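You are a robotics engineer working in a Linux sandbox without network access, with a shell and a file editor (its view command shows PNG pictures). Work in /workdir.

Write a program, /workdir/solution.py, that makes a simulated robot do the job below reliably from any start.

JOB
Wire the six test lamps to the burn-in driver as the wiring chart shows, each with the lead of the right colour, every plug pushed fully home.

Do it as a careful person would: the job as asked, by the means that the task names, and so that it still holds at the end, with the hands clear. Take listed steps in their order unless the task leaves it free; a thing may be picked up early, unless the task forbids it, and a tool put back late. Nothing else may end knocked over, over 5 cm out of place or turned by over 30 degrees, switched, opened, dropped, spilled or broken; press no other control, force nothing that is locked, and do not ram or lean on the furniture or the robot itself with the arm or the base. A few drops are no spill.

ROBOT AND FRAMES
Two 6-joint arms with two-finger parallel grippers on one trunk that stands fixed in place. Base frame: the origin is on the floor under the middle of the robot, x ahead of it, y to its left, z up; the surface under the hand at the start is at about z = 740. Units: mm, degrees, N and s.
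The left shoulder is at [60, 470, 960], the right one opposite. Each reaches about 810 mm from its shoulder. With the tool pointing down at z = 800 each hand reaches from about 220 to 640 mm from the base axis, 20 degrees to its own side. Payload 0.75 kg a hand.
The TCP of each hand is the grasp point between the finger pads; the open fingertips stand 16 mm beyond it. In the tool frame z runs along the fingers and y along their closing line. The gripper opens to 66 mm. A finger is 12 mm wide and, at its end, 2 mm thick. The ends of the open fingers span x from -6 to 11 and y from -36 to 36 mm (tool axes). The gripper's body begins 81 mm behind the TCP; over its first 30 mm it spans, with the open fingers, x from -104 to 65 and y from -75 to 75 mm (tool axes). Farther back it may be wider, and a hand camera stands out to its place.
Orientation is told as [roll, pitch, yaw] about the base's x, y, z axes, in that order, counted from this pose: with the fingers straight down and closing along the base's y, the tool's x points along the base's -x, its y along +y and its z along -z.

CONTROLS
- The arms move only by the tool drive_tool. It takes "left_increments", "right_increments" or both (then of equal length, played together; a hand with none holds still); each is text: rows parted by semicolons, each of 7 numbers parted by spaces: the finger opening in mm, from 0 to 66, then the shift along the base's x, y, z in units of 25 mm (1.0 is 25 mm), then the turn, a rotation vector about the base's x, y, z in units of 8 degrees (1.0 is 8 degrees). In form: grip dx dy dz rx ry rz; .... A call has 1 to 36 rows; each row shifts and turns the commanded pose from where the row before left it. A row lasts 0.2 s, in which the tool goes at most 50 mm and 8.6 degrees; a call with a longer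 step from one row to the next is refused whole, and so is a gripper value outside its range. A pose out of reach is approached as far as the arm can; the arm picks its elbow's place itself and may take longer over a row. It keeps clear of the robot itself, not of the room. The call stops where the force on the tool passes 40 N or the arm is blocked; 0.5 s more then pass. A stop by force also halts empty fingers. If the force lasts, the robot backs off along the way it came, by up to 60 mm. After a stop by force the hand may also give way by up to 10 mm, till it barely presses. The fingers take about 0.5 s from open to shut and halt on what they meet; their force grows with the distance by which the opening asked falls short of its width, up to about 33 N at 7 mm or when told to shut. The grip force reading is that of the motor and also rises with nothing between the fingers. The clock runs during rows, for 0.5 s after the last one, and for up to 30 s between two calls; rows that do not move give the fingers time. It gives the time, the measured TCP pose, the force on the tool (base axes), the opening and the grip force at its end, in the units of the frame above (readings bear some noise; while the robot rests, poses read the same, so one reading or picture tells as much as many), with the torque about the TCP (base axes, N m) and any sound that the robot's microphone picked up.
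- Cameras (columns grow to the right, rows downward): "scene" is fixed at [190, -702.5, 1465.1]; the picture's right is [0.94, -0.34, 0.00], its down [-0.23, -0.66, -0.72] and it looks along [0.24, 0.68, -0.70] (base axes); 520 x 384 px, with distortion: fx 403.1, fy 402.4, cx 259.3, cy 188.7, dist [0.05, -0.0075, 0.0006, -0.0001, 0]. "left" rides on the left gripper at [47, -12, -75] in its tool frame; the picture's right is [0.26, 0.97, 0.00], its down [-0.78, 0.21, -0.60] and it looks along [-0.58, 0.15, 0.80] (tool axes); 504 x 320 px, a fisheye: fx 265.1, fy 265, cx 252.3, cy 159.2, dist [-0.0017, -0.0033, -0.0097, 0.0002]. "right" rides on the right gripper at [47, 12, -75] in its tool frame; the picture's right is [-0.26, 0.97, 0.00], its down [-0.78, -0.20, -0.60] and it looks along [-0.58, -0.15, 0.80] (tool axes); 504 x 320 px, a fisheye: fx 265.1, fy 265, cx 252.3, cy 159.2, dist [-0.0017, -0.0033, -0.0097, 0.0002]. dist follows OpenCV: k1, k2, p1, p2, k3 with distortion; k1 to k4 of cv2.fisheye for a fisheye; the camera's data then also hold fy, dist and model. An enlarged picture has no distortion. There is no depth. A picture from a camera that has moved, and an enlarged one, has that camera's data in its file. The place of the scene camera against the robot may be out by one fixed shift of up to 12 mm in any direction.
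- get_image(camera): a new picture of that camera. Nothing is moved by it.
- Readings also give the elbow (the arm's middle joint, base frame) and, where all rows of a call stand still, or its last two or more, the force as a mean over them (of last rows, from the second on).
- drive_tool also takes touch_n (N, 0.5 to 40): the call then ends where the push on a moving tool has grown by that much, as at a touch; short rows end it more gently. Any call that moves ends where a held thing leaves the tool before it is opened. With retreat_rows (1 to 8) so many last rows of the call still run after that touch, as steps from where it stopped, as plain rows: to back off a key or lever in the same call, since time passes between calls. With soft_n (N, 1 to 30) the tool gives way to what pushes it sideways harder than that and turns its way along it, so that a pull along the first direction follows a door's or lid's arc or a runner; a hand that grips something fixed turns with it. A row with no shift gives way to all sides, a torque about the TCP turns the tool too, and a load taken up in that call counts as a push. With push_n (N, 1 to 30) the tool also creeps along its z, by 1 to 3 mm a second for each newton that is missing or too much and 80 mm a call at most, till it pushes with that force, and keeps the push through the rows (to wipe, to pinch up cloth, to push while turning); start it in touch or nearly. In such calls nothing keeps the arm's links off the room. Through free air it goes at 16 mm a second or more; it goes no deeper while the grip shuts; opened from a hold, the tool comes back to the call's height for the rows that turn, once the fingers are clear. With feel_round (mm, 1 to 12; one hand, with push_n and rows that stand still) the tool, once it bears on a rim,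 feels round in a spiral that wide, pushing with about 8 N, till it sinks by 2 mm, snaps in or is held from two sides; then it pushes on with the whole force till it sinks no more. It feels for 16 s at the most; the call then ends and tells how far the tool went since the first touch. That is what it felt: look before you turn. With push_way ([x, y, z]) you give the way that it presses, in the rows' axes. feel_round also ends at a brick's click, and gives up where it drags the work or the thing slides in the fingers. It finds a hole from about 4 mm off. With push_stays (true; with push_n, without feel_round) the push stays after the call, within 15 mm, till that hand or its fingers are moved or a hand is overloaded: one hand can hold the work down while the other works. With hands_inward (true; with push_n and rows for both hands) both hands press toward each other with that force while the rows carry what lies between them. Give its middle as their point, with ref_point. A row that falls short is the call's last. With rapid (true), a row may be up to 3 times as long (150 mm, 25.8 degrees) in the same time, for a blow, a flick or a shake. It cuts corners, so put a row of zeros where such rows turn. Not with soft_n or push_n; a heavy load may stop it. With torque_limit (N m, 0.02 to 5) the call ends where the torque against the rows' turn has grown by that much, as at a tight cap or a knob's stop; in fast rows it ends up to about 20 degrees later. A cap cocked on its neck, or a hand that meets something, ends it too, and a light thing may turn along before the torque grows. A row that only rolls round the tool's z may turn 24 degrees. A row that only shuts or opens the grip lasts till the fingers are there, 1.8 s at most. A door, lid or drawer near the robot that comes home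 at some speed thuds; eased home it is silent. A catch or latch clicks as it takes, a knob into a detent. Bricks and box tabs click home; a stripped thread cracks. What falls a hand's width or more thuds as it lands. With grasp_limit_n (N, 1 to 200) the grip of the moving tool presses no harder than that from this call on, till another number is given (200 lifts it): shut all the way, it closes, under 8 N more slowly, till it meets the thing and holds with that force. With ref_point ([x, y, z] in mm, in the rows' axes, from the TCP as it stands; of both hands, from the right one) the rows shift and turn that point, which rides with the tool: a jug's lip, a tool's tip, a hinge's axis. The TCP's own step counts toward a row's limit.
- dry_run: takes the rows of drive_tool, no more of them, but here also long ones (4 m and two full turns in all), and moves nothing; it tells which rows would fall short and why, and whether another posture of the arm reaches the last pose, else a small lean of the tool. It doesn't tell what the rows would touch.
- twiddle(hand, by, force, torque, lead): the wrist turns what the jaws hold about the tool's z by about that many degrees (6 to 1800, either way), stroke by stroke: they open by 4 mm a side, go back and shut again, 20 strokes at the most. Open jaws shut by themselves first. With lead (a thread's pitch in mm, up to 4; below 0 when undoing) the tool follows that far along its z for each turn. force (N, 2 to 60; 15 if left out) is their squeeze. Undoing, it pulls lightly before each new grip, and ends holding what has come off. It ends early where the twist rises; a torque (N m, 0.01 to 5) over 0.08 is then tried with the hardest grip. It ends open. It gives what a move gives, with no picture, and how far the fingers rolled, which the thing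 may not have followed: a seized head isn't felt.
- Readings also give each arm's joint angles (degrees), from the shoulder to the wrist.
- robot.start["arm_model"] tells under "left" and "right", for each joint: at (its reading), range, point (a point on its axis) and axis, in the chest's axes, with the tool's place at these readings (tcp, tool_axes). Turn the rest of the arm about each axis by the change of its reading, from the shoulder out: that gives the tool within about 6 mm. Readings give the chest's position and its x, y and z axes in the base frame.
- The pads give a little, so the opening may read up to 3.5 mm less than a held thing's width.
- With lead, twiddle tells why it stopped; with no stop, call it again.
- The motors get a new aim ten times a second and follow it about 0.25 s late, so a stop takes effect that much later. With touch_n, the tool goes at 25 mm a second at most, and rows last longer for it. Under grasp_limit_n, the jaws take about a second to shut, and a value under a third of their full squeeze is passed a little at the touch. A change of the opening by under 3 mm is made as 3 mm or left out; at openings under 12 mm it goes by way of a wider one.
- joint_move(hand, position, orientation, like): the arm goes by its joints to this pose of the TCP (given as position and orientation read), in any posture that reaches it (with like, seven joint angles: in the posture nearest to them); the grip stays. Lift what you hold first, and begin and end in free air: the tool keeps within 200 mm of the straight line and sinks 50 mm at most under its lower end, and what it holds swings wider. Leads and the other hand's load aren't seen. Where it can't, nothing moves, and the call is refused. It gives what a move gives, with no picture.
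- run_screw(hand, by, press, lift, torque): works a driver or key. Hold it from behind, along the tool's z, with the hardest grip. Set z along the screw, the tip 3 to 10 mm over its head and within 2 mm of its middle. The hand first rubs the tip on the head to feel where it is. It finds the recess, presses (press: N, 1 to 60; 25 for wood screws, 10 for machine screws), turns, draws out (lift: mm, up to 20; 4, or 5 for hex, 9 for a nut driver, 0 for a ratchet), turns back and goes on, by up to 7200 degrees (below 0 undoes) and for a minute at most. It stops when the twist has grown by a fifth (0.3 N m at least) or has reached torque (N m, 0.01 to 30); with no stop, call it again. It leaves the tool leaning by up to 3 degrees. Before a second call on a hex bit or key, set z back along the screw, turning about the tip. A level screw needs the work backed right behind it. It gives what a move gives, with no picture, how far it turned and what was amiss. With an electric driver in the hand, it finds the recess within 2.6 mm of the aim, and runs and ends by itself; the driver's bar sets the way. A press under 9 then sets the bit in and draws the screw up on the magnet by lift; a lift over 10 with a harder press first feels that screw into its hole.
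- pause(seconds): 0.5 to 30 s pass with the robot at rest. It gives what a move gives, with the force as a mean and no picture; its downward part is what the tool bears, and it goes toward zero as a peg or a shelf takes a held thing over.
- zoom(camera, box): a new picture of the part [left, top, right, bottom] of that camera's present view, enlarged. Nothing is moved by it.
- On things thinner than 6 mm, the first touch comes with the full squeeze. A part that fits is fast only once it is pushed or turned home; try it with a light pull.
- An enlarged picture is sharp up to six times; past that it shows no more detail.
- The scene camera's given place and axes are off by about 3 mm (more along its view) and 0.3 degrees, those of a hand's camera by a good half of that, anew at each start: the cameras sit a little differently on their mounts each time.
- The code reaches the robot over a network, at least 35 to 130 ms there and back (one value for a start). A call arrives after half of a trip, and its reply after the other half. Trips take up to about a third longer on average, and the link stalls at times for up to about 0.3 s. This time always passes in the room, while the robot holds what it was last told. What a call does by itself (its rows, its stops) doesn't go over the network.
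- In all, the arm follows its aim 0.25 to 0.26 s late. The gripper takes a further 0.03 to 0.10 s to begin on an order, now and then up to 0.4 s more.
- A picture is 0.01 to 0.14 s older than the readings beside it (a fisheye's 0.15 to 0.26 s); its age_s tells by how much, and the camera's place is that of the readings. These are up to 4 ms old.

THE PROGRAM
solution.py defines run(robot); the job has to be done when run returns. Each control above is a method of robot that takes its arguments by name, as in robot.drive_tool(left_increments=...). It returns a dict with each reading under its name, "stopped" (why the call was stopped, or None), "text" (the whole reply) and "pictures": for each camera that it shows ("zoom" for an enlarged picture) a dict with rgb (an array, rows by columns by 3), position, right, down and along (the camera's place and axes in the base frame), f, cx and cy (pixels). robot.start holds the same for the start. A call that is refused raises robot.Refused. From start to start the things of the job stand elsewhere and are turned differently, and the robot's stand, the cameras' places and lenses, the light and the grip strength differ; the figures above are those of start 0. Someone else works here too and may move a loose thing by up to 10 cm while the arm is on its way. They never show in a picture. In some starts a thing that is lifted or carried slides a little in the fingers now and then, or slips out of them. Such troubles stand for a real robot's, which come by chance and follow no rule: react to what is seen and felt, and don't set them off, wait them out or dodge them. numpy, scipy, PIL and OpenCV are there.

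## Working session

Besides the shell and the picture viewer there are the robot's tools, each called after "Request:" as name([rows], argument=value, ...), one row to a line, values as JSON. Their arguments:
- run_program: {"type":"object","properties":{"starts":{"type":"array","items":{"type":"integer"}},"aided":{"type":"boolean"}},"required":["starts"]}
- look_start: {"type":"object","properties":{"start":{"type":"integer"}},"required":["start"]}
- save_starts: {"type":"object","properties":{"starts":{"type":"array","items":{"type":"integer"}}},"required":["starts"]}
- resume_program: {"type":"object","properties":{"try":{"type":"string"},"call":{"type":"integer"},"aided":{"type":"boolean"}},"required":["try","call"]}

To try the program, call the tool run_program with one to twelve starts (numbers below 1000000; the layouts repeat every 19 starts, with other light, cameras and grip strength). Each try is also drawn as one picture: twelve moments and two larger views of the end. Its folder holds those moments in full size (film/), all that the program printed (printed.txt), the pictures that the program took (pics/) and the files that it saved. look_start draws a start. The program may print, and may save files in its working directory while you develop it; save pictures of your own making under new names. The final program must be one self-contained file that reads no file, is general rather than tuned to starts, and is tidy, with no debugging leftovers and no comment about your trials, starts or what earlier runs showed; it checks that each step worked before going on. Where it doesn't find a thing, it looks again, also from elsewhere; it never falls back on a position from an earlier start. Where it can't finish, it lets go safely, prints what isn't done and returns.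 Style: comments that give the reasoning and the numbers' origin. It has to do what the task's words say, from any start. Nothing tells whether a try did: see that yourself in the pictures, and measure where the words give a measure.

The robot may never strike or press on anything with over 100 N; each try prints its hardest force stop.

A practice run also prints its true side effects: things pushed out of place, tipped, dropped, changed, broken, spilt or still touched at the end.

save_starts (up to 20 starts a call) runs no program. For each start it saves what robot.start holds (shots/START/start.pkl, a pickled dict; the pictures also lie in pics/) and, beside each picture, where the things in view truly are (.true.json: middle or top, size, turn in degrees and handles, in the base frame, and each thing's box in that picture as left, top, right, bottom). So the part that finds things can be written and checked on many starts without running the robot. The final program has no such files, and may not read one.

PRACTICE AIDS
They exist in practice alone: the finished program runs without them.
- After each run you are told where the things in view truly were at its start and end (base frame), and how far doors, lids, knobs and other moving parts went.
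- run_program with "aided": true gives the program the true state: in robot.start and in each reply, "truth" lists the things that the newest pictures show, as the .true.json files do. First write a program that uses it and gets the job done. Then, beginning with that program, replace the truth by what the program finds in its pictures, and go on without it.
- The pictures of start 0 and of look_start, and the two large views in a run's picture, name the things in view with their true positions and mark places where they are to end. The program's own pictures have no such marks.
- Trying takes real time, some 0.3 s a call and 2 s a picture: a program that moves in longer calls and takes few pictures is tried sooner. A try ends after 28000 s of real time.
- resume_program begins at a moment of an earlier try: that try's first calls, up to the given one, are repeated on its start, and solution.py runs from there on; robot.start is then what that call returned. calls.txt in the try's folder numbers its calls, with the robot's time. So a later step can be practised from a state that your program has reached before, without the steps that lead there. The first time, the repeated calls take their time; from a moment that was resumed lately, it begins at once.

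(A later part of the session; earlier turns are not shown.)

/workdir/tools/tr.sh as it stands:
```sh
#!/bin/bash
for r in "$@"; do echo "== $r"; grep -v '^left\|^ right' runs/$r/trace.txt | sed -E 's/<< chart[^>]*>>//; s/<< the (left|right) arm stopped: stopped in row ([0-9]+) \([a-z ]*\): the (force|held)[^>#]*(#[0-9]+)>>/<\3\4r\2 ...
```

```bash
cd /workdir && cat src/p3_rig.py src/p4_plug.py src/p5_outline.py
```

```text
# ---------------------------------------------------------------- the row of sockets

def label_template(name, enlarge=1):
    """Lamp letters are light on dark, outlet numbers dark on light."""
    ink = cv2.resize(GLYPHS[name], None, fx=enlarge, fy=enlarge, interpolation=cv2.INTER_CUBIC)
    return ink if name in LAMPS else -ink


def spot_labels(picture):
    """Labels anywhere in a picture, as {name: place}; their size tells their distance."""
    best = {}
    for distance in 120.0 * 1.07 ** np.arange(17):
        middle = (picture.position[0] + distance) * X + (TABLE + SOCKET_HEIGHT + LABEL_HEIGHT) * Z
        grid = plane_grid(middle, -GLYPH_CELL * Y, -GLYPH_CELL * Z, 720, 90)
        face = picture.sample(picture.grey, grid)
        for name, ink in GLYPHS.items():
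            _, score, _, (u, v) = cv2.minMaxLoc(correlate(face, label_template(name)))
            if score > best.get(name, (0.72,))[0]:
                best[name] = score, grid[v:v + ink.shape[0], u:u + ink.shape[1]].mean(axis=(0, 1))
    rays = {name: unit(place - picture.position) for name, (_, place) in best.items()}
    # Where two glyphs claim one spot the better one stays. The labels stand in one line, so
    # the rays to them lie in one plane: take the plane that holds most.
    names = [a for a in best if not any(
        best[b][0] > best[a][0] and np.linalg.norm(rays[a] - rays[b]) < 0.03 for b in best)]
    planes = [unit(np.cross(rays[a], rays[b])) for a, b in itertools.combinations(names, 2)]
    lines = [[name for name in names if abs(rays[name] @ plane) < 0.02] for plane in planes]
    return {name: best[name][1] for name in max(lines, key=len, default=[])}


class Sockets:
    """The row of holes as one arm sees it, fitted together with that arm's errors.

    The holes are level and in one upright plane. Each arm has its own fit, so what is left of
    its errors is the same when it looks and when it reaches.
    """

    def __init__(self, arm):
        self.arm = arm
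        self.distance, self.heading = None, 0.0  # of that plane, from the base
        self.table = TABLE
        self.along = {}      # each hole's place along the plane, to the left
        self.trust = {}      # how well its label was seen, in pictures from 150 mm away
        self.sightings = {}  # picture: {name: ray to its label, in the camera's axes}

    @property
    def axes(self):
        """Columns: into the holes, to the left, up."""
        return turn(self.heading * Z)

    def point(self, gap, along, height):
        return self.axes @ [self.distance - gap, along, self.table + height]

    def hole(self, name):
        return self.point(0.0, self.along[name], SOCKET_HEIGHT)

    def gap(self, points):
        """How far points lie in front of the sockets' plane."""
        return self.distance - points @ self.axes[:, 0]

    def discover(self, picture):
        """Make a first fit from a picture that shows at least four labels in line."""
        found = spot_labels(picture)
        if len(found) >= 4:
            self.distance = np.median([place[0] for place in found.values()])
            self.sightings = {picture: {name: unit(place - picture.position) @ picture.axes
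                                        for name, place in found.items()}}
            self.fit()

    def match(self, picture, reach, gap=0.0):
        """Sight the labels along the row, within reach (mm) of their height, 0.5 mm a pixel."""
        inward, left, _ = self.axes.T
        rows, columns = label_template(LAMPS[0], 3).shape
        middle = self.point(gap, picture.position @ left, SOCKET_HEIGHT + LABEL_HEIGHT)
        grid = plane_grid(middle, -0.5 * left, -0.5 * Z, 1800, rows + 4 * reach)
        face, clear = picture.sample(picture.grey, grid), picture.clear(grid)
        scores = np.array([correlate(face, label_template(name, 3)) for name in GLYPHS])
        level = scores.max(axis=(0, 1))[3:-3]
        seen = {}
        while level.max() > 0.85:
            u = level.argmax()
            level[max(u - columns, 0):u + columns] = 0.0
            which = scores[:, :, u:u + 7].max(axis=(1, 2)).argmax()
            _, (right, down) = peak(scores[which, :, u:u + 7])
            top = round(2 * reach + down)
            place = grid[:, u + 3:u + 3 + columns].mean(axis=(0, 1)) - (right * left + down * Z) / 2
            ray = unit(place - picture.position)
            if ray @ inward > 0.4 and clear[top:top + rows, u + 5:u + 1 + columns].all():
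                seen.setdefault(list(GLYPHS)[which], ray @ picture.axes)
        return seen

    def vote(self):
        """Put each label where most pictures read it, near ones counting more; drop the rest."""
        inward, left, _ = self.axes.T
        votes = []
        for picture, seen in self.sightings.items():
            for name, ray in seen.items():
                sight = picture.axes @ ray
                sight *= self.gap(picture.position) / (sight @ inward)
                votes.append((name, (picture.position + sight) @ left, 150**2 / (sight @ sight)))
        tally = [(sum(w for other, y, w in votes if other == name and abs(y - spot) < 25),
                  name, spot) for name, spot, _ in votes]
        self.along, self.trust = {}, {}
        for weight, name, spot in sorted(tally, reverse=True):
            if name not in self.along and all(abs(y - spot) > 25 for y in self.along.values()):
                self.along[name], self.trust[name] = spot, weight
        agree = (abs(self.along.get(name, np.inf) - spot) < 25 for name, spot, _ in votes)
        self.sightings = {picture: {name: ray for name, ray in seen.items() if next(agree)}
                          for picture, seen in self.sightings.items()}

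    def fit(self):
        """Least squares over all sightings; one that is over a pixel off counts less."""
        self.vote()
        names = list(self.along)
        rows = [(picture.joints, picture.mount, picture.mount_axes, names.index(name), ray)
                for picture, seen in self.sightings.items() for name, ray in seen.items()]
        if len(rows) < 4:
            raise Setback(f"the {self.arm.hand} camera lost the labels")
        joints, mount, mount_axes, which, rays = map(np.array, zip(*rows))
        cuts = [3, 3 + len(names)]

        def misses(values):
            (distance, heading, table), along, errors = np.split(values, cuts)
            labels = distance * X + along[:, None] * Y + (table + SOCKET_HEIGHT + LABEL_HEIGHT) * Z
            eye, axes = self.arm.camera_pose(joints, mount, mount_axes, errors)
            expected = np.einsum("ni,nij->nj", labels[which] @ turn(heading * Z).T - eye, axes)
            pixels = (unit(expected) - rays) * self.arm.lens.focal[0]
            pixels /= (1 + np.sum(pixels ** 2, axis=1, keepdims=True)) ** 0.3
            unlikely = np.r_[errors / Arm.ERROR_SIZES, heading / 10, (table - TABLE) / 4]
            return np.r_[pixels.ravel(), 0.4 * unlikely]  # a sighting is good to 0.4 pixels

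        start = np.r_[self.distance, self.heading, self.table, list(self.along.values()),
                      self.arm.errors]
        best = least_squares(misses, start, x_scale="jac", ftol=1e-4, max_nfev=40).x
        (self.distance, self.heading, self.table), along, self.arm.errors = np.split(best, cuts)
        self.along = dict(zip(names, along))
        for picture in self.sightings:
            picture.place()

    def stand(self, gap, along, height, pitch, roll, heading):
        """A pose in front of the row; roll and heading count toward the arm's own side."""
        side = self.arm.side
        return (self.point(gap, along, height),
                hand_axes(pitch, -roll * side, self.heading + heading * side))

    def sight_from(self, pose):
        """Add a picture to the fit. The distance may still be off, and with it the labels' size."""
        self.arm.move(pose, still=1)
        picture = self.arm.look()
        gaps = (0, 14, -14, 28, -28) if len(self.sightings) < 4 else (0,)
        self.sightings[picture] = max((self.match(picture, 25, gap) for gap in gaps), key=len)
        self.fit()

    def survey(self):
        """Find the labels from high up, go along this arm's half of the row, then visit each."""
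        arm, side = self.arm, self.arm.side
        self.distance = None
        for y, pitch, heading in (60, 35, 0), (180, 30, 15), (120, 20, -15), (120, 50, 0):
            arm.move((np.array([380.0, y * side, TABLE + 220]),
                      hand_axes(pitch, 0, heading * side)), still=1)
            self.discover(arm.look())
            if self.distance is not None:
                break
        else:
            raise Setback(f"the {arm.hand} camera did not find the sockets")
        # The wrist's errors show only if it turns, so the hand leans another way at each stop.
        # Share of the way out, gap, height, pitch, roll and heading:
        for share, gap, *lean in ((0.0, 90, 150, 38, 0, 0), (0.0, 70, 120, 35, 10, -20),
                                  (0.0, 45, 110, 30, 25, 0), (0.25, 60, 120, 35, -10, 15),
                                  (0.5, 70, 125, 40, 20, 0), (0.7, 45, 120, 25, -15, -20),
                                  (0.85, 60, 125, 30, 10, 20)):
            far = max(side * y for y in self.along.values())
            pose = self.stand(gap, side * (35 + share * (far - 35)), *lean)
            if arm.strain(*pose) < 3:
                self.sight_from(pose)
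        if sum(map(bool, self.sightings.values())) < 4:
            raise Setback(f"the {arm.hand} camera saw too few labels to go closer")
        for out in sorted((side * y for y in self.along.values() if side * y > -42), reverse=True):
            poses = [self.stand(50, side * out, 65, 15, roll, 0) for roll in (0, 8, 16, 24, 32)]
            self.sight_from(min(poses, key=lambda pose: max(arm.strain(*pose), 0.7)))
        self.sightings = {picture: self.match(picture, 5) for picture in self.sightings}
        self.fit()
        TRACE("survey", self)


# ---------------------------------------------------------------- the chart

# The printed colours, as shares of the paper's red, green and blue.
PRINTED = {"red": (0.9, 0.3, 0.27), "yellow": (1.0, 0.85, 0.27), "blue": (0.3, 0.48, 0.85),
           "green": (0.3, 0.68, 0.4), "white": (1.0, 1.0, 1.0), "black": (0.26, 0.26, 0.28)}


def glyph_scores(patch, names):
    """How well each glyph, drawn three times as fine, fits a slightly larger patch of print.

    B, D, E and F share most of their ink, so the edges of the crossbars count as well.
    """
    def bars(ink):
        return cv2.Sobel(cv2.GaussianBlur(ink, (0, 0), 1.5), -1, 0, 1)[13:-13]

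    seen = (patch.max() - patch) / (np.ptp(patch) + 1)
    scores = []
    for name in names:
        ink = cv2.resize(GLYPHS[name], None, fx=3, fy=3, interpolation=cv2.INTER_CUBIC)
        misfit = cv2.matchTemplate(bars(seen), bars(ink), cv2.TM_SQDIFF) / ink.size
        scores.append((correlate(255 * seen, ink) - 2 * misfit).max())
    return scores


def find_column(picture, names, middle, right, down):
    """The places of six evenly spaced glyphs under one another on the card, or None."""
    rows, columns = GLYPHS[names[0]].shape
    smooth = cv2.GaussianBlur(picture.grey, (0, 0), 0.8)
    best, column = 0.7, None
    for cell in 1.15 * 1.07 ** np.arange(9):
        grid = plane_grid(middle, cell * right, cell * down, int(900 / cell), int(330 / cell))
        card = picture.sample(smooth, grid)
        scores = np.array([correlate(card, -GLYPHS[name]) for name in names])
        # The upright strip in which all six glyphs fit best; the words are in another type.
        first = max(cv2.dilate(scores.max(axis=1), np.ones((1, 15))).sum(axis=0).argmax() - 10, 0)
        strip, places = scores.max(axis=0)[:, first:first + 21], []
        for _ in names:
            _, weakest, _, (u, v) = cv2.minMaxLoc(strip)
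            places.append(grid[v:v + rows, first + u:first + u + columns].mean(axis=(0, 1)))
            strip[max(v - rows + 3, 0):v + rows - 2] = 0.0
        places = np.array(sorted(places, key=lambda place: place @ down))
        steps = np.diff(places, axis=0)
        if weakest > best and np.abs(steps - steps.mean(axis=0)).max() < 4 * cell:
            best, column = weakest, places
    return column


def read_column(picture, sockets, names):
    """The chart's outlet or lamp column as {colour: name}, or None if it is not plain to see."""
    inward, left, _ = sockets.axes.T
    down = -unit(Z + 0.47 * inward)  # the card stands behind the driver and leans by 25 degrees
    places = find_column(picture, names, sockets.point(-190, 0.0, 190), -left, down)
    if places is None:
        return None
    step = (places[-1] - places[0]) / (len(places) - 1)
    across = -left * np.linalg.norm(step)
    # A row is as high as 65 of the fine glyphs' pixels. Each name stands once in its column.
    scores = np.array([glyph_scores(picture.sample(
        picture.grey, plane_grid(place, across / 65, step / 65, 53, 68)), names)
        for place in places])
    glyphs = linear_sum_assignment(-scores)[1]
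    loss = np.diag(scores[:, glyphs])[:, None] - scores[:, glyphs]
    least_loss_by_swapping = (loss + loss.T)[np.triu_indices(len(names), 1)].min()
    # A lead's drawn plug lies 1.15 rows from its glyph, toward the middle, with paper between.
    spots = places + np.array([1.15, 0.5])[:, None, None] * (-across if names == LAMPS else across)
    swatches, paper = picture.sample(cv2.GaussianBlur(picture.rgb, (0, 0), 1.5), spots)
    unlike = np.linalg.norm((swatches / (paper + 1))[:, None] - list(PRINTED.values()), axis=2)
    rows, colours = linear_sum_assignment(unlike)
    TRACE("chart", names, least_loss_by_swapping, unlike[rows, colours].max(), swatches / paper)
    if least_loss_by_swapping < 0.05 or unlike[rows, colours].max() > 0.33:
        return None
    return {list(PRINTED)[colour]: names[glyph] for colour, glyph in zip(colours, glyphs)}


def read_chart(views):
    """{colour: (outlet, lamp)}. The fingers hide part of the card, so the hand pans over it."""
    columns = {OUTLETS: None, LAMPS: None}
    for sockets in views:
        arm = sockets.arm
        for heading in (0, 15, -15, -30, 30):
            arm.move((sockets.point(150, 60 * arm.side, 220),
                      hand_axes(38, 0, sockets.heading + heading)), still=1)
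            tcp, tool = arm.pose
            picture = arm.zoom(tcp - 18 * tool[:, 0], 42)  # through the gap between the fingers
            for names in columns:
                columns[names] = columns[names] or read_column(picture, sockets, names)
            if all(columns.values()):
                return {c: (columns[OUTLETS][c], columns[LAMPS][c]) for c in PRINTED}
        arm.move(arm.rest)
    raise Setback("the chart could not be read")


# ---------------------------------------------------------------- plugs in pictures

# A plug's own axes: x toward the pin, from the middle of the body's front face. The body is a
# square of 14 mm with bulging sides, and a tapered sleeve leads into the cable.
PIN, BODY, SLEEVE, HALF_WIDTH = 9.0, 26.0, 9.6, 7.0
CORNERS = np.vstack([np.array([(0, 6.8, -2.2), (0, 6.8, 2.2), (0, 5.6, 5.6)]) @ turn(90 * k * X)
                     for k in range(4)])
CIRCLE = np.array([turn(30 * k * X) @ Y for k in range(12)])
BODY_SHAPE = np.vstack([size * CORNERS - back * X for back, size in
                        ((0, 0.9), (1, 1.0), (BODY - 1, 1.0), (BODY, 0.9))])
SLEEVE_SHAPE = np.vstack([4.35 * CIRCLE - BODY * X, 2.9 * CIRCLE - (BODY + SLEEVE) * X])
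CABLE_SHAPE = np.vstack([2 * CIRCLE - BODY * X, 2 * CIRCLE - (BODY + 25) * X])
PIN_SHAPE = np.vstack([2.5 * CIRCLE, 2.0 * CIRCLE + PIN * X])

# Each lead's red, green and blue over the mat's, which takes out the light and the colour cast.
COLOURS = {"red": (1.68, 0.53, 0.55), "yellow": (1.97, 1.26, 0.56), "blue": (0.66, 0.75, 1.43),
           "green": (0.66, 1.0, 0.68), "white": (1.98, 1.45, 1.62), "black": (0.53, 0.39, 0.44)}
MAT, CABLE = 324, 440  # the mat's depth in front of the sockets and a cable's length, as pictured

# A loose plug: its body's middle, the pin's heading, and mm² of other things close round it.
Plug = collections.namedtuple("Plug", "colour middle heading clutter")


def tint(rgb):
    """Logs of red and blue over green, and of brightness, which counts a third: shade alters it."""
    red, green, blue = np.moveaxis(np.log(np.float32(rgb)), -1, 0)
    return np.stack([red - green, blue - green, 0.35 * green], axis=-1)


def sort_colours(rgb, on_mat):
    """Each pixel's index in COLOURS, or -1 for mat. In thin things and at edges the two blend."""
    filled = np.where(on_mat[..., None], rgb, np.median(rgb[on_mat], axis=0))
    mat = cv2.medianBlur(np.uint8(filled), 71)
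    kinds = [(index if share > 0.5 else -1, 1 + share * (np.array(colour) - 1))
             for index, colour in enumerate(COLOURS.values()) for share in (0.3, 0.6, 1.0)]
    kinds += [(-1, light ** np.array([1.04, 1.0, 1.03])) for light in (1.0, 0.8, 0.6, 0.45)]
    indices, shades = zip(*kinds)
    known = tint(shades)
    nearness = tint((rgb + 8) / (mat + 8.0)) @ known.T - np.sum(known ** 2, axis=1) / 2
    return np.array(indices)[nearness.argmax(axis=-1)]


class TableView:
    """Pictures laid onto the plane of the loose plugs' axes, 1 mm a pixel, sorted by colour."""

    def __init__(self, pictures, sockets):
        self.pictures, self.sockets = pictures, sockets
        inward, left, _ = sockets.axes.T
        along = [picture.position @ left for picture in pictures]
        middle = sockets.point(MAT / 2, np.mean(along), HALF_WIDTH)
        self.grid = plane_grid(middle, inward, left, MAT, int(np.ptp(along)) + 600)
        kind, steepest = np.full(self.grid.shape[:2], -1), 0.45
        for picture in pictures:  # each spot is taken from the one that looks down on it most
            steep = unit(picture.position - self.grid)[..., 2] * picture.clear(self.grid)
            if np.any(steep > steepest):
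                rgb = picture.sample(cv2.GaussianBlur(picture.rgb, (0, 0), 0.7), self.grid)
                kind = np.where(steep > steepest, sort_colours(rgb, steep > 0.45), kind)
            steepest = np.maximum(steep, steepest)
        self.seen = steepest > 0.45
        kind[sockets.gap(self.grid) < 4] = -1  # the black lamps and the white driver
        self.maps = {colour: np.float32(kind == index) for index, colour in enumerate(COLOURS)}
        self.things = sum(self.maps.values())

    def eye(self, place):
        """From where a place was seen."""
        return min((p.position for p in self.pictures), key=lambda eye: np.linalg.norm(eye - place))

    def sample(self, image, middle, heading, length, width):
        """A patch of a map, with its rows along a heading."""
        points = plane_grid(middle, *turn(heading * Z).T[:2], length, width)
        pixels = np.float32((points - self.grid[0, 0]) @ self.sockets.axes[:, :2])
        return cv2.remap(np.float32(image), pixels, None, cv2.INTER_LINEAR)

    def likeness(self, mask, middle, heading):
        """How well a plug near there, as it would look from the camera, fits the mask."""
        axes = turn(heading * Z)
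        sight = (middle - self.eye(middle)) @ axes
        template = np.zeros((4 * 31, 4 * 69), np.float32)  # drawn four times as fine
        for shape, ink in (PIN_SHAPE, 0.2), (CABLE_SHAPE, 1), (SLEEVE_SHAPE, 1), (BODY_SHAPE, 1):
            flat = (shape + BODY / 2 * X - shape[:, 2:] * sight / sight[2])[:, :2]
            cv2.fillConvexPoly(template, cv2.convexHull(np.int32(4 * (flat + (34.5, 15.5)))), ink)
        template = cv2.resize(template, (69, 31), interpolation=cv2.INTER_AREA)
        patch = self.sample(mask, middle, heading, 69 + 22, 31 + 8)
        score, shift = peak(correlate(255 * patch, template))
        return score, heading, middle + axes[:, :2] @ shift

    def plugs(self, colour):
        """The plugs of a colour that are wholly in view."""
        own = self.maps[colour]
        mask = self.things * cv2.morphologyEx(own, cv2.MORPH_CLOSE, disc(11))  # under a cable too
        thick = cv2.GaussianBlur(mask, (0, 0), 4.5)  # a body reaches 0.85 here, a cable 0.35
        found = []
        for _ in range(8):
            _, level, _, (u, v) = cv2.minMaxLoc(thick)
            if level < 0.6:
                break
            cv2.circle(thick, (u, v), 13, 0, -1)
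            heading, middle = 0.0, self.grid[v, u]
            for turns in np.arange(-180, 180, 12), np.arange(-8, 9, 2):
                score, heading, middle = max(
                    (self.likeness(mask, middle, heading + by) for by in turns), key=lambda f: f[0])
            # A cable high above the mat looks thick too, but it does not narrow behind.
            body, behind = (self.sample(own, place, heading, 20, 14).mean()
                            for place in (middle, middle - 34 * direction(heading)))
            if (score > 0.68 and body > max(0.5, behind + 0.25)
                    and self.sample(~self.seen, middle, heading, 52, 16).mean() < 0.03):
                found.append((score, middle, wrap(heading)))
        found.sort(key=lambda f: -f[0])
        return [Plug(colour, middle, heading, self.clutter(colour, middle, heading))
                for index, (_, middle, heading) in enumerate(found)
                if all(np.linalg.norm(middle - other) > 12 for _, other, _ in found[:index])]

    def find_again(self, plug):
        """The same plug as this view shows it, or None."""
        near = [new for new in self.plugs(plug.colour) if abs(wrap(new.heading - plug.heading)) < 25
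                and np.linalg.norm((new.middle - plug.middle)[:2]) < 30]
        return min(near, key=lambda new: np.linalg.norm(new.middle - plug.middle), default=None)

    def clutter(self, colour, middle, heading):
        """What the fingers would enclose with a plug, or what its pin would lift."""
        things, own = (self.sample(mask, middle + 5 * direction(heading), heading, 42, 36)
                       for mask in (self.things, self.maps[colour]))
        things[7:-7] -= cv2.dilate(own, disc(5))[7:-7]  # the body, with its blurred edge
        things[12:-12, 27:] = 0.0                       # the pin
        return np.maximum(things, 0.0).sum()

    def cable(self, plug):
        """Follow a cable from its plug to past its middle: (place, heading) for every 4 mm."""
        maybe = self.things + ~self.seen  # it may go on under another cable, or behind a finger
        line = cv2.GaussianBlur(0.75 * self.maps[plug.colour] + 0.25 * maybe, (0, 0), 1.5)
        place, heading, path = plug.middle - BODY / 2 * direction(plug.heading), plug.heading, []
        while 4 * len(path) < 0.6 * CABLE:
            score, heading = max(
                (self.sample(line, place - 7 * direction(way), way, 12, 1).mean()
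                 - ((way - heading) / 70) ** 2, way) for way in heading + np.arange(-35, 36, 5))
            if score < 0.2:
                break
            place = place - 4 * direction(heading)
            path.append((place, heading))
        return path

    def lying_on(self, plug):
        """The colours that break the line of a plug's cable, and so lie on top of it."""
        colours = set()
        for place, heading in self.cable(plug):
            across = {colour: self.sample(mask, place, heading, 4, 7).sum(axis=0)
                      for colour, mask in self.maps.items()}
            colours |= {colour for colour, mask in self.maps.items()
                        if np.any((across[colour] > 2) & (across[plug.colour] < 0.5))
                        and self.sample(mask, place, heading, 17, 17).sum() > 40}
        return colours

    def room(self, plug=None, path=()):
        """A map of the distance to the nearest thing, leaving out a plug and its cable."""
        bare = np.uint8(self.things == 0)
        ignored = [(place, 6) for place, _ in path]
        if plug:
            ignored += [(plug.middle + k * direction(plug.heading), 12) for k in (-8, 0, 8, 16)]
        for place, radius in ignored:
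            pixel = (place - self.grid[0, 0]) @ self.sockets.axes[:, :2]
            cv2.circle(bare, np.int32(np.round(pixel)), radius, 1, -1)
        return cv2.distanceTransform(cv2.medianBlur(bare, 3), cv2.DIST_L2, 3)

    def free_spot(self, colour, wanted):
        """A place near the wanted one with no other lead round it, to lay a plug on."""
        bare = cv2.medianBlur(np.uint8(self.things == self.maps[colour]), 3)
        room = np.minimum(cv2.distanceTransform(bare, cv2.DIST_L2, 3), 28)
        room *= self.seen & (np.abs(self.sockets.gap(self.grid) - 120) < 50)
        merit = room - 0.2 * np.linalg.norm(self.grid - wanted, axis=-1)
        return self.grid.reshape(-1, 3)[merit.argmax()].copy()


def edge_map(image, faint):
    """Each edge's direction as cosine and sine of the doubled angle; all clear edges count 1."""
    smooth = cv2.GaussianBlur(image, (0, 0), 1.0)
    right, down = (np.atleast_3d(cv2.Sobel(smooth, -1, *order)) for order in ((1, 0), (0, 1)))
    cosine, sine, strength = (part.sum(axis=2) for part in (
        right ** 2 - down ** 2, 2 * right * down, right ** 2 + down ** 2))
    return np.dstack([cosine, sine]) / (cv2.dilate(strength, np.ones((5, 5))) + faint)[..., None]


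def fit_outline(picture, front, axes, tilts):
    """Fit a plug's outline to an enlarged picture, near a guessed pose and at its height.

    Gives the share of the outline that was found, the front face's place, and which of the
    tilts (pin up) suits the outline's shortening; a large tilt has to fit clearly better.
    """
    size, border = 168, 16
    shrink = size / picture.grey.shape[1]
    small = cv2.resize(picture.rgb, None, fx=shrink, fy=shrink, interpolation=cv2.INTER_AREA)
    edges = np.pad(edge_map(np.log(small + 20), 0.3), [(border, border)] * 2 + [(0, 0)])
    ahead, _, up = axes.T

    def likeness(middle, tilt):
        tilted = axes @ turn(-tilt * Y)
        drawing = np.zeros(picture.grey.shape, np.uint8)
        for shape in BODY_SHAPE, SLEEVE_SHAPE:
            pixels = picture.project(middle + (shape + BODY / 2 * X) @ tilted.T)
            cv2.fillConvexPoly(drawing, cv2.convexHull(np.int32(16 * pixels)), 255, shift=4)
        drawing = cv2.resize(drawing, small.shape[1::-1], interpolation=cv2.INTER_AREA)
        outline = edge_map(np.float32(drawing), 1e5)
        scores = cv2.matchTemplate(edges, outline, cv2.TM_CCORR) / (np.sum(outline ** 2) + 1)
        score, shift = peak(scores)
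        sight = middle - picture.position
        depth = sight @ picture.axes[:, 2]
        seen = sight + picture.axes[:, :2] @ (shift * depth / shrink / picture.focal)
        return score - abs(tilt) / 150, tilt, picture.position + seen * (sight @ up) / (seen @ up)

    starts = [front + (slid - BODY / 2) * ahead for slid in (-8, 0, 8)]
    for _ in range(3):
        score, tilt, middle = max((likeness(*pose) for pose in itertools.product(starts, tilts)),
                                  key=lambda fit: fit[0])
        starts = [middle]
    return score, middle + BODY / 2 * axes @ turn(-tilt * Y)[:, 0], tilt
```

```bash
cd /workdir && cat tools/harness.py tools/sol_dev.py tools/tq.sh tools/ed.py tools/build.py; ls tools runs | head -150
```

```text
import sys; sys.path.insert(0,'/workdir/tools')
import core
from core import *
from rec import *
def draw(z,front,axes,txt=''):
    im=np.uint8(z.rgb[...,::-1]).copy()
    for sh in BODY_SHAPE,SLEEVE_SHAPE:
        cv2.polylines(im,[cv2.convexHull(np.int32(16*z.project(front+sh@axes.T)))],True,(255,0,255),1,cv2.LINE_AA,4)
    cv2.putText(im,txt,(5,25),0,.8,(0,255,255),2)
    return im
def mosaic(V):
    q=np.array([unit(p.position-V.grid)[...,2]*p.clear(V.grid) for p in V.pictures]);I=np.array([p.sample(p.rgb,V.grid) for p in V.pictures])
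    return np.uint8(np.take_along_axis(I,q.argmax(0)[None,...,None],0)[0]*V.seen[...,None])[...,::-1].copy()
def go(robot,body=None):
    R=Rec(robot);K=[];F=open('trace.txt','w',buffering=1);t0=time.time()
    def now(): return next((x['time_s'] for _,_,x in R.log[::-1] if 'time_s' in x),0)
    def P(*a): print(*a,end=' ',file=F,flush=True)
    def both(*a):
        if a[0]!='chart:': print('#%d'%len(R.log),*[str(x)[:110] for x in a])
        P('<<',*a,'#%d>>'%len(R.log))
    core.print=both
    def v(x): return '('+','.join('%.1f'%c for c in x)+')'
    def hook(k,*a):
        if k=='survey':
            s=a[0];P(s.arm.hand,v([s.distance,s.heading,s.table]),' '.join('%s%.1f'%(n+':',t) for n,t in s.trust.items() if t>.9),'t',now(),'\n')
        elif k=='scan': P(a[0][:3],*['(%d,%d,%d)'%(*m[:2],h) for _,m,h,_ in a[1]],*['<'+c[:3] for c in a[2]])
        elif k=='state':
            j=a[0];P('\n#%d t%d'%(len(R.log)-1,now()))
            arms=[h.arm for h in j.hands];S=[h.sockets.sightings for h in j.hands]
            for h in j.hands:h.sockets.sightings={};h.arm.robot=None
            pickle.dump((arms,j),open('state_%d.pkl'%(len(R.log)-1),'wb'))
            for h,s in zip(j.hands,S):h.sockets.sightings=s;h.arm.robot=R
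            if now()>LIMIT: raise R.Refused('dev time limit')
        elif k=='fill':
            j,n,(_,m,hd,cl),cost,p,sk,h,cr=a;P(j.colours[n],n,h and h.arm.hand[0],'(%d,%d,%d)'%(m[0],m[1],hd),'c%.1f p%d s%d cl%d cr%.1f'%(cost,p,sk,cl,cr))
        elif k=='over': P('o%.1f'%a[0][2])
        elif k=='down': P('d'+v(a[0]))
        elif k=='hold':
            h,z,f,ax,s,seen,t=a;P('h%.2f'%s+v((seen-f)@ax)+'%d'%t);cv2.imwrite('hold_%03d.jpg'%len(R.log),draw(z,seen,ax@turn(-t*Y),'%d %.2f'%(len(R.log),s)));K.append((k,len(R.log)-1,h.arm.hand,z.position,z.axes,f,ax,h.front,h.pitch))
        elif k=='before':
            h,n=a;p,T=h.arm.pose;P('b'+v(((p+T@h.front-h.sockets.hole(n))@h.sockets.axes)[1:]))
        elif k=='press':
            h,n,f,r=a;P('F%d:%.1f'%(f,h.plug_gap())+'!'*('snap' in str(R.log[-1][2].get('heard')))+'S'*bool(R.log[-1][2]['stopped']))
        elif k=='turn': P('TURN',a[0].arm.hand,a[1],v(a[2]))
        elif k=='draw':
            V,pl,path,cost,pose,pull=a;P('DRAW n%d c%.1f'%(len(path),cost),v(pose[0][:2]),v(pull[:2]))
            im=cv2.resize(mosaic(V),None,fx=2,fy=2);px=lambda p:np.int32(2*(p-V.grid[0,0])@V.sockets.axes[:,:2])
            for p,_ in path: cv2.circle(im,px(p),1,(255,0,255),-1)
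            cv2.circle(im,px(pl.middle),4,(255,0,255),1);cv2.arrowedLine(im,px(pose[0]),px(pose[0]+pull),(255,255,0),1);r=np.clip(px(pl.middle)[1],200,1000)
            cv2.imwrite('draw_%03d.jpg'%len(R.log),im[max(r-260,0):r+260])
        elif k=='note': P(*a)
        elif k=='shot' and 'truth' in R.start:
            x=R.get_image(camera='scene');cv2.imwrite('shot_%03d.jpg'%len(R.log),np.uint8(x['pictures']['scene']['rgb'])[...,::-1])
            P(*['%s(%d,%d,%d)'%(t['name'][:3],*t['centre']) for t in x['truth'] if t['name'].endswith('plug') and 1200>t['centre'][2]>756 and abs(t['centre'][0]-517)>2])
        elif k=='inspect':
            h,n,z,s,f,t=a;P('I%s:%.2f'%(n,s)+v(((f-h.sockets.hole(n))@h.sockets.axes)[:2]));cv2.imwrite('insp_%03d.jpg'%len(R.log),draw(z,f,h.sockets.axes@turn(-t*Y),'%s %.2f'%(n,s)));K.append((k,len(R.log)-1,h.arm.hand,z.position,z.axes,h.sockets.hole(n),h.sockets.axes,n))
            for t in R.log[-1][2].get('truth') or []:
                if t['name'].endswith('plug') and np.linalg.norm(t['centre']-h.sockets.hole(n)+14*X)<19: P('[%s%d]'%(t['name'][:3],t['centre'][0]))
        elif k=='end':
            both('t',now(),'real',int(time.time()-t0),'heard',[str(x['heard'])[:30] for _,_,x in R.log if 'heard' in x and 'snap' not in str(x['heard'])],'snaps',sum('snap' in str(x.get('heard')) for _,_,x in R.log))
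    HOOK.append(hook)
    try: (body or core.run)(R)
    finally: R.dump();pickle.dump(K,open('zooms.pkl','wb'))
LIMIT=1500
import sys; sys.path.insert(0,'/workdir/tools')
from harness import go
def run(robot): go(robot)
#!/bin/bash
# like tr.sh, but lines that went smoothly are cut down to their socket
/workdir/tools/tr.sh "$@" | sed -E '/DRAW|LIFT|<[a-z]{4,}|TURN|taut|^==/!s/^#[0-9]+ t[0-9]+ ([a-z]{3})[a-z]* ([A-F1-6]) .*/\1\2/; s/ o-?[0-9.]+ d-?[0-9.]+//g; s/ h(0\.[0-9]+)\([^)]*\)-?[0-9]+/ h\1/g; s/ t[0-9]+ / /; s/ p[0-9]+ s-?[0-9]+//; s/(\(-?[0-9]+)\.[0-9],(-?[0-9]+)\.[0-9]\)/\1,\2)/g; s/ pinch / p/g' | grep -v '^  red' | awk '{ if (length($0)<6) printf "%s ",$0; else print $0 }'; echo
def sub(f,a,b):
    f='/workdir/src/'+f if '/' not in f else f
    s=open(f).read();assert s.count(a)==1,(f,s.count(a),a);open(f,'w').write(s.replace(a,b))
def cut(f,a,b,new=''):
    f='/workdir/src/'+f if '/' not in f else f
    s=open(f).read();assert s.count(a)==1,(f,s.count(a),a);i=s.index(a);j=s.index(b,i) if b else len(s);open(f,'w').write(s[:i]+new+s[j:])
import glob,sys,re
txt=''.join(open(f).read() for f in sorted(glob.glob('/workdir/src/p[0-9]*.py'))).replace('@ART@',open('/workdir/tmp/art.txt').read().rstrip(' ')).rstrip()+'\n'
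open('/workdir/tools/core.py','w').write(txt+'\nHOOK=[]\ndef TRACE(*a):\n    for h in HOOK: h(*a)\n')
if 'final' in sys.argv: open('/workdir/solution.py','w').write(re.sub(r'(?m)^ *TRACE\(.*\n','',txt))
runs:
002_start0
003_start0
004_start0
005_start0
006_start0
007_start0
008_start0
009_start0
010_start0
011_start0
012_start0
013_start0
014_start0
015_start0
016_start0
017_start0
018_start0
018_start1
018_start13
018_start16
018_start4
018_start8
019_start0
019_start1
020_start1
021_start1
022_start0
022_start1
022_start4
023_start0
023_start1
023_start4
024_start0
024_start1
024_start2
024_start3
024_start4
024_start5
025_start0
025_start10
025_start11
025_start12
025_start2
025_start5
025_start6
025_start7
025_start8
025_start9
026_start0
026_start1
026_start10
026_start12
026_start13
026_start14
026_start15
026_start3
026_start4
026_start5
026_start6
026_start9
027_start0
027_start1
027_start12
027_start13
027_start14
027_start15
027_start16
027_start17
027_start18
027_start3
027_start4
027_start5
028_start0
028_start12
028_start16
028_start17
028_start3
028_start5
029_start0
029_start1
029_start12
029_start13
029_start16
029_start17
029_start18
029_start3
029_start4
029_start5
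029_start6
029_start9

tools:
__pycache__
an1.py
an2.py
an3.py
an4.py
an5.py
an6.py
an7.py
an8.py
ba1.py
ba2.py
ba3.py
ba4.py
build.py
calls.py
cam.py
col.py
core.py
core_v2.py
dev.py
ed.py
exp1.py
harness.py
kin.py
mont.py
pic.py
plot.py
rec.py
sol_dev.py
sol_over.py
stats.py
sv.py
t1.py
t10.py
t11.py
t12.py
t13.py
t14.py
t15.py
t2.py
t3.py
t4.py
t5.py
t6.py
t7.py
t8.py
t9.py
tk.py
tk2.py
tk3.py
tq.sh
tr.sh
undef.py
views.py
```

View /workdir/runs/029_start5/film.png

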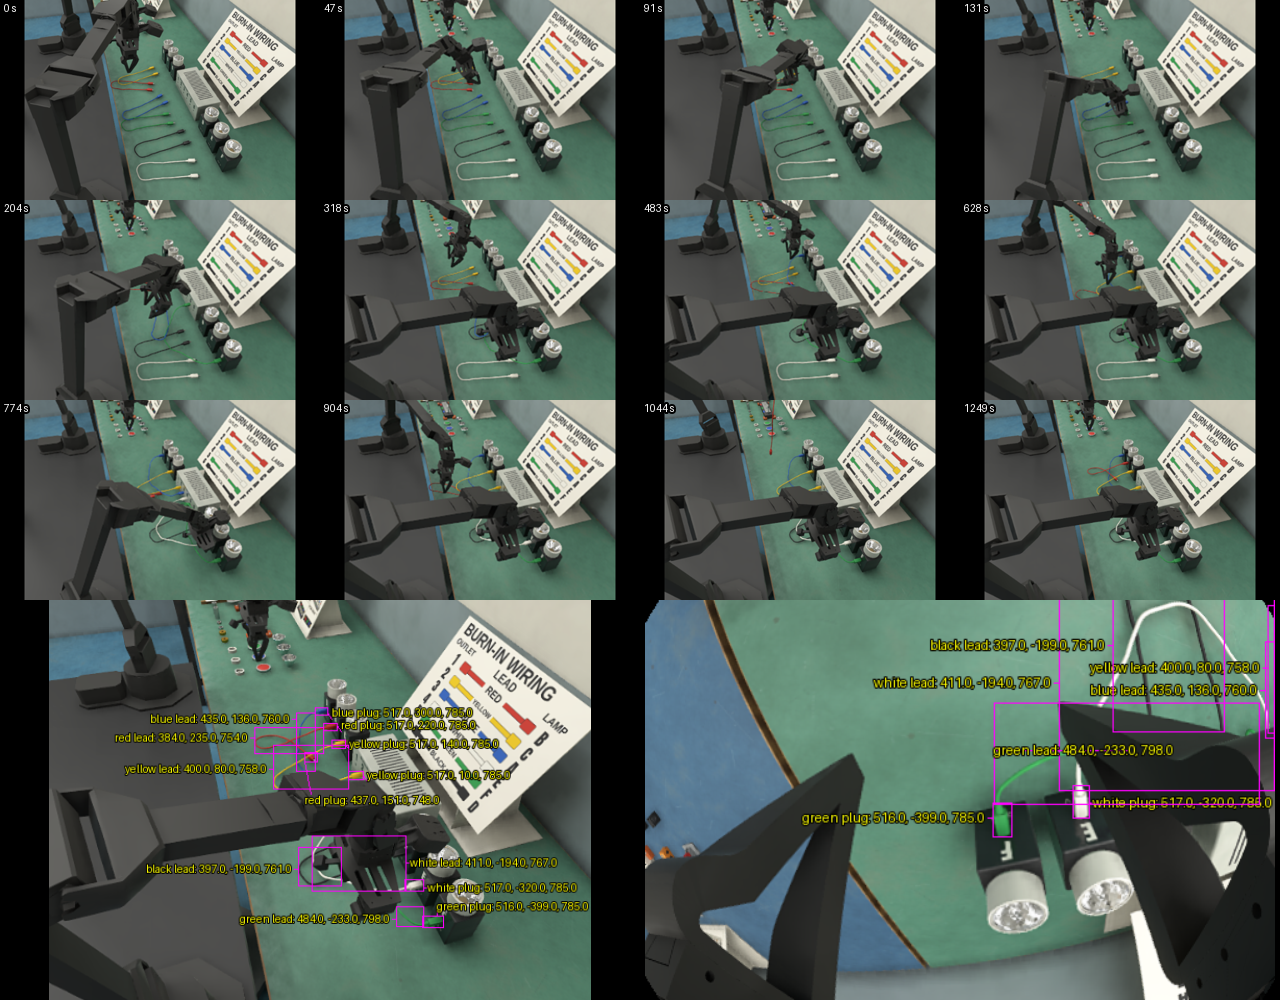

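```bash
cd /workdir && diff tmp/src_v3/p7_job.py src/p7_job.py; tools/tq.sh runs/029_start5 2>&1 | head -80; cat tools/tr.sh
```

```text
3c3
< TRIES = 16  # for each socket
---
> TRIES = 22  # for each socket
17a18
>         self.crossed = {colour: set() for colour in COLOURS}  # leads it may be linked with
65a67,69
>     def loose_ends(self, colour):
>         return len(self.open_sockets(colour))
> 
115a120,123
>             for other in self.lying_on[colour]:
>                 if self.loose_ends(colour) == self.loose_ends(other) == 2:
>                     self.crossed[colour].add(other)
>                     self.crossed[other].add(colour)
122c130
<         """The plug for a socket: where it was, from either side of that, else anywhere."""
---
>         """Look for a socket's plug: where it was, from either side of that, else anywhere."""
132,133c140
<         found = self.allot(colour, plugs)
<         if name not in found:
---
>         if name not in self.allot(colour, plugs):
137d143
<         return found[name]
163c169,173
<         """The first of the order that does the least harm in all and leaves few leads half done."""
---
>         """The first of the order that does the least harm in all and leaves few leads half done.
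> 
>         Of two leads that cross, one is wired first. Held at both ends, it then stays in place
>         while the other is lifted out, whereas a loose one would be dragged along.
>         """
166d175
<         partners = {name: self.partner(name) for name in names}
170,172c179,186
<             begun = sum(partners[name] not in left for name in left)
<             return min(((sum(harm[name, later] for later in left - {name}) + 0.1 * begun
<                          + best(left - {name})[0], name) for name in left), default=(0.0, None))
---
>             ends = collections.Counter(self.colours[name] for name in left)
>             orders = []
>             for name in left:
>                 others = {ends[other] for other in self.crossed[self.colours[name]]}
>                 cost = 0.1 * list(ends.values()).count(1) + 3 * (1 in others) + (others >= {0, 2})
>                 cost += sum(harm[name, later] for later in left - {name}) + best(left - {name})[0]
>                 orders.append((cost, name))
>             return min(orders, default=(0.0, None))
194c208
<         spot = self.view(wanted, hand).free_spot(wanted)
---
>         spot = self.view(wanted, hand).free_spot(plug.colour, wanted)
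201a216,220
>     def hemmed_in(self, name):
>         plug = self.loose[name]
>         return (plug.clutter > 25 or self.busy.crowding(plug.middle, self.home) > 1
>                 or self.choose_grasp(name, plug, onward=True)[0] > 3)
> 
204c223
<         plug, history = self.find(name), self.history[name]
---
>         plug, history = self.loose[name], self.history[name]
206,210c225,227
<         crowding = self.busy.crowding(plug.middle, self.home)
<         TRACE("fill", self, name, plug, cost, pitch, skew, hand, crowding)
<         missed = history[-1:] not in ([], ["draw"], ["held"])
<         hemmed_in = missed or plug.clutter > 25 or crowding > 1 or cost > 3
<         if hemmed_in and history[-2:] != ["draw", "draw"]:
---
>         TRACE("fill", self, name, plug, cost, pitch, skew, hand, self.busy.crowding(plug.middle, self.home))
>         missed = [step not in ("draw", "held") for step in history]
>         if (any(missed[-1:]) or self.hemmed_in(name)) and history[-2:] != ["draw", "draw"]:
219c236
<         self.use(hand).take(plug, pitch, skew)
---
>         self.use(hand).take(plug, pitch, skew, insist=any(missed[-3:]))
227,235c244,256
<     def fill(self, name):
<         if name in self.doubtful:
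<             self.doubtful.remove(name)
<             hand = self.use(self.hand_for(name))
<             if self.attempt(hand.push_again, name):
<                 return self.note_home(name)
<             hand.pull_out(name)
<         elif (hand := self.fetch(name)) is None:
<             return None
---
>     def lift_out(self, name):
>         """Free the lead whose plug for this socket is in the hand from all the others."""
>         colour, other = self.colours[name], self.partner(name)
>         wanted = self.holes[name] - 120 * X + 80 * unit(self.holes[other] - self.holes[name])
>         linked, self.crossed[colour] = self.crossed[colour], set()
>         for lead in linked:
>             self.crossed[lead].discard(colour)
>         self.expect(other, self.busy.lift_out(colour, wanted))
>         self.lying_on[colour] = set()
>         self.history[other].append("held")
> 
>     def insert(self, name):
>         colour = self.colours[name]
237c258
<         if self.attempt(hand.plug_in, name):
---
>         if self.attempt(self.busy.plug_in, name):
239,242c260,261
<             colour = self.colours[name]
<             dragged = any(map(self.open_sockets, self.lying_on.get(colour, ())))
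<             if dragged and not self.open_sockets(colour):
<                 self.scan()
---
>             if not self.loose_ends(colour) and any(map(self.loose_ends, self.crossed[colour])):
>                 self.scan()  # it has dragged those along
245c264,293
<         return None
---
> 
>     def fill(self, name):
>         self.find(name)
>         colour = self.colours[name]
>         caught = self.loose_ends(colour) == 2 and 0 in map(self.loose_ends, self.crossed[colour])
>         if caught:  # either end will do to lift it by
>             name = min((name, self.partner(name)), key=self.hemmed_in)
>         if self.fetch(name):
>             if caught:
>                 self.lift_out(name)
>             self.insert(name)
> 
>     def reseat(self, name):
>         """Push a plug that hangs in its socket; if it will not go home, set it in afresh."""
>         self.doubtful.remove(name)
>         hand = self.use(self.hand_for(name))
>         if self.attempt(hand.push_again, name):
>             self.note_home(name)
>         else:
>             hand.pull_out(name, 4)
>             self.insert(name)
> 
>     def start_over(self, name):
>         """Unplug a lead whose other end is trapped or will not reach, free it, and plug it in."""
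>         del self.home[name]
>         self.doubtful.add(name)
>         self.use(self.hand_for(name)).pull_out(name, 0)
>         self.doubtful.remove(name)
>         self.lift_out(name)
>         self.insert(name)
264a313
>         patience = dict.fromkeys(GLYPHS, 5)  # tries before a lead is started over
268c317,323
<                 self.attempt(self.fill, name)
---
>                 if name in self.doubtful:
>                     self.attempt(self.reseat, name)
>                 elif self.tries[name] >= patience[name] and self.partner(name) in self.home:
>                     patience[name] += 6
>                     self.attempt(self.start_over, self.partner(name))
>                 else:
>                     self.attempt(self.fill, name)
grep: runs/runs/029_start5/trace.txt: No such file or directory
== runs/029_start5

#!/bin/bash
for r in "$@"; do echo "== $r"; grep -v '^left\|^ right' runs/$r/trace.txt | sed -E 's/<< chart[^>]*>>//; s/<< the (left|right) arm stopped: stopped in row ([0-9]+) \([a-z ]*\): the (force|held)[^>#]*(#[0-9]+)>>/<\3\4r\2>/g; s/<< the ([^>]{0,28})[^>#]*(#[0-9]+)>>/<\1\2>/g; s/ b\([^)]*\)//g; s/ F0:[-0-9.]*//g; s/ I([A-F1-6]):([0-9.]*)\(([-0-9.]*),[-0-9.]*\)/ I\1:\3/g; s/ d\([-0-9.]*,[-0-9.]*,([-0-9.]*)\)/ d\1/g' | cut -c1-260; done
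```

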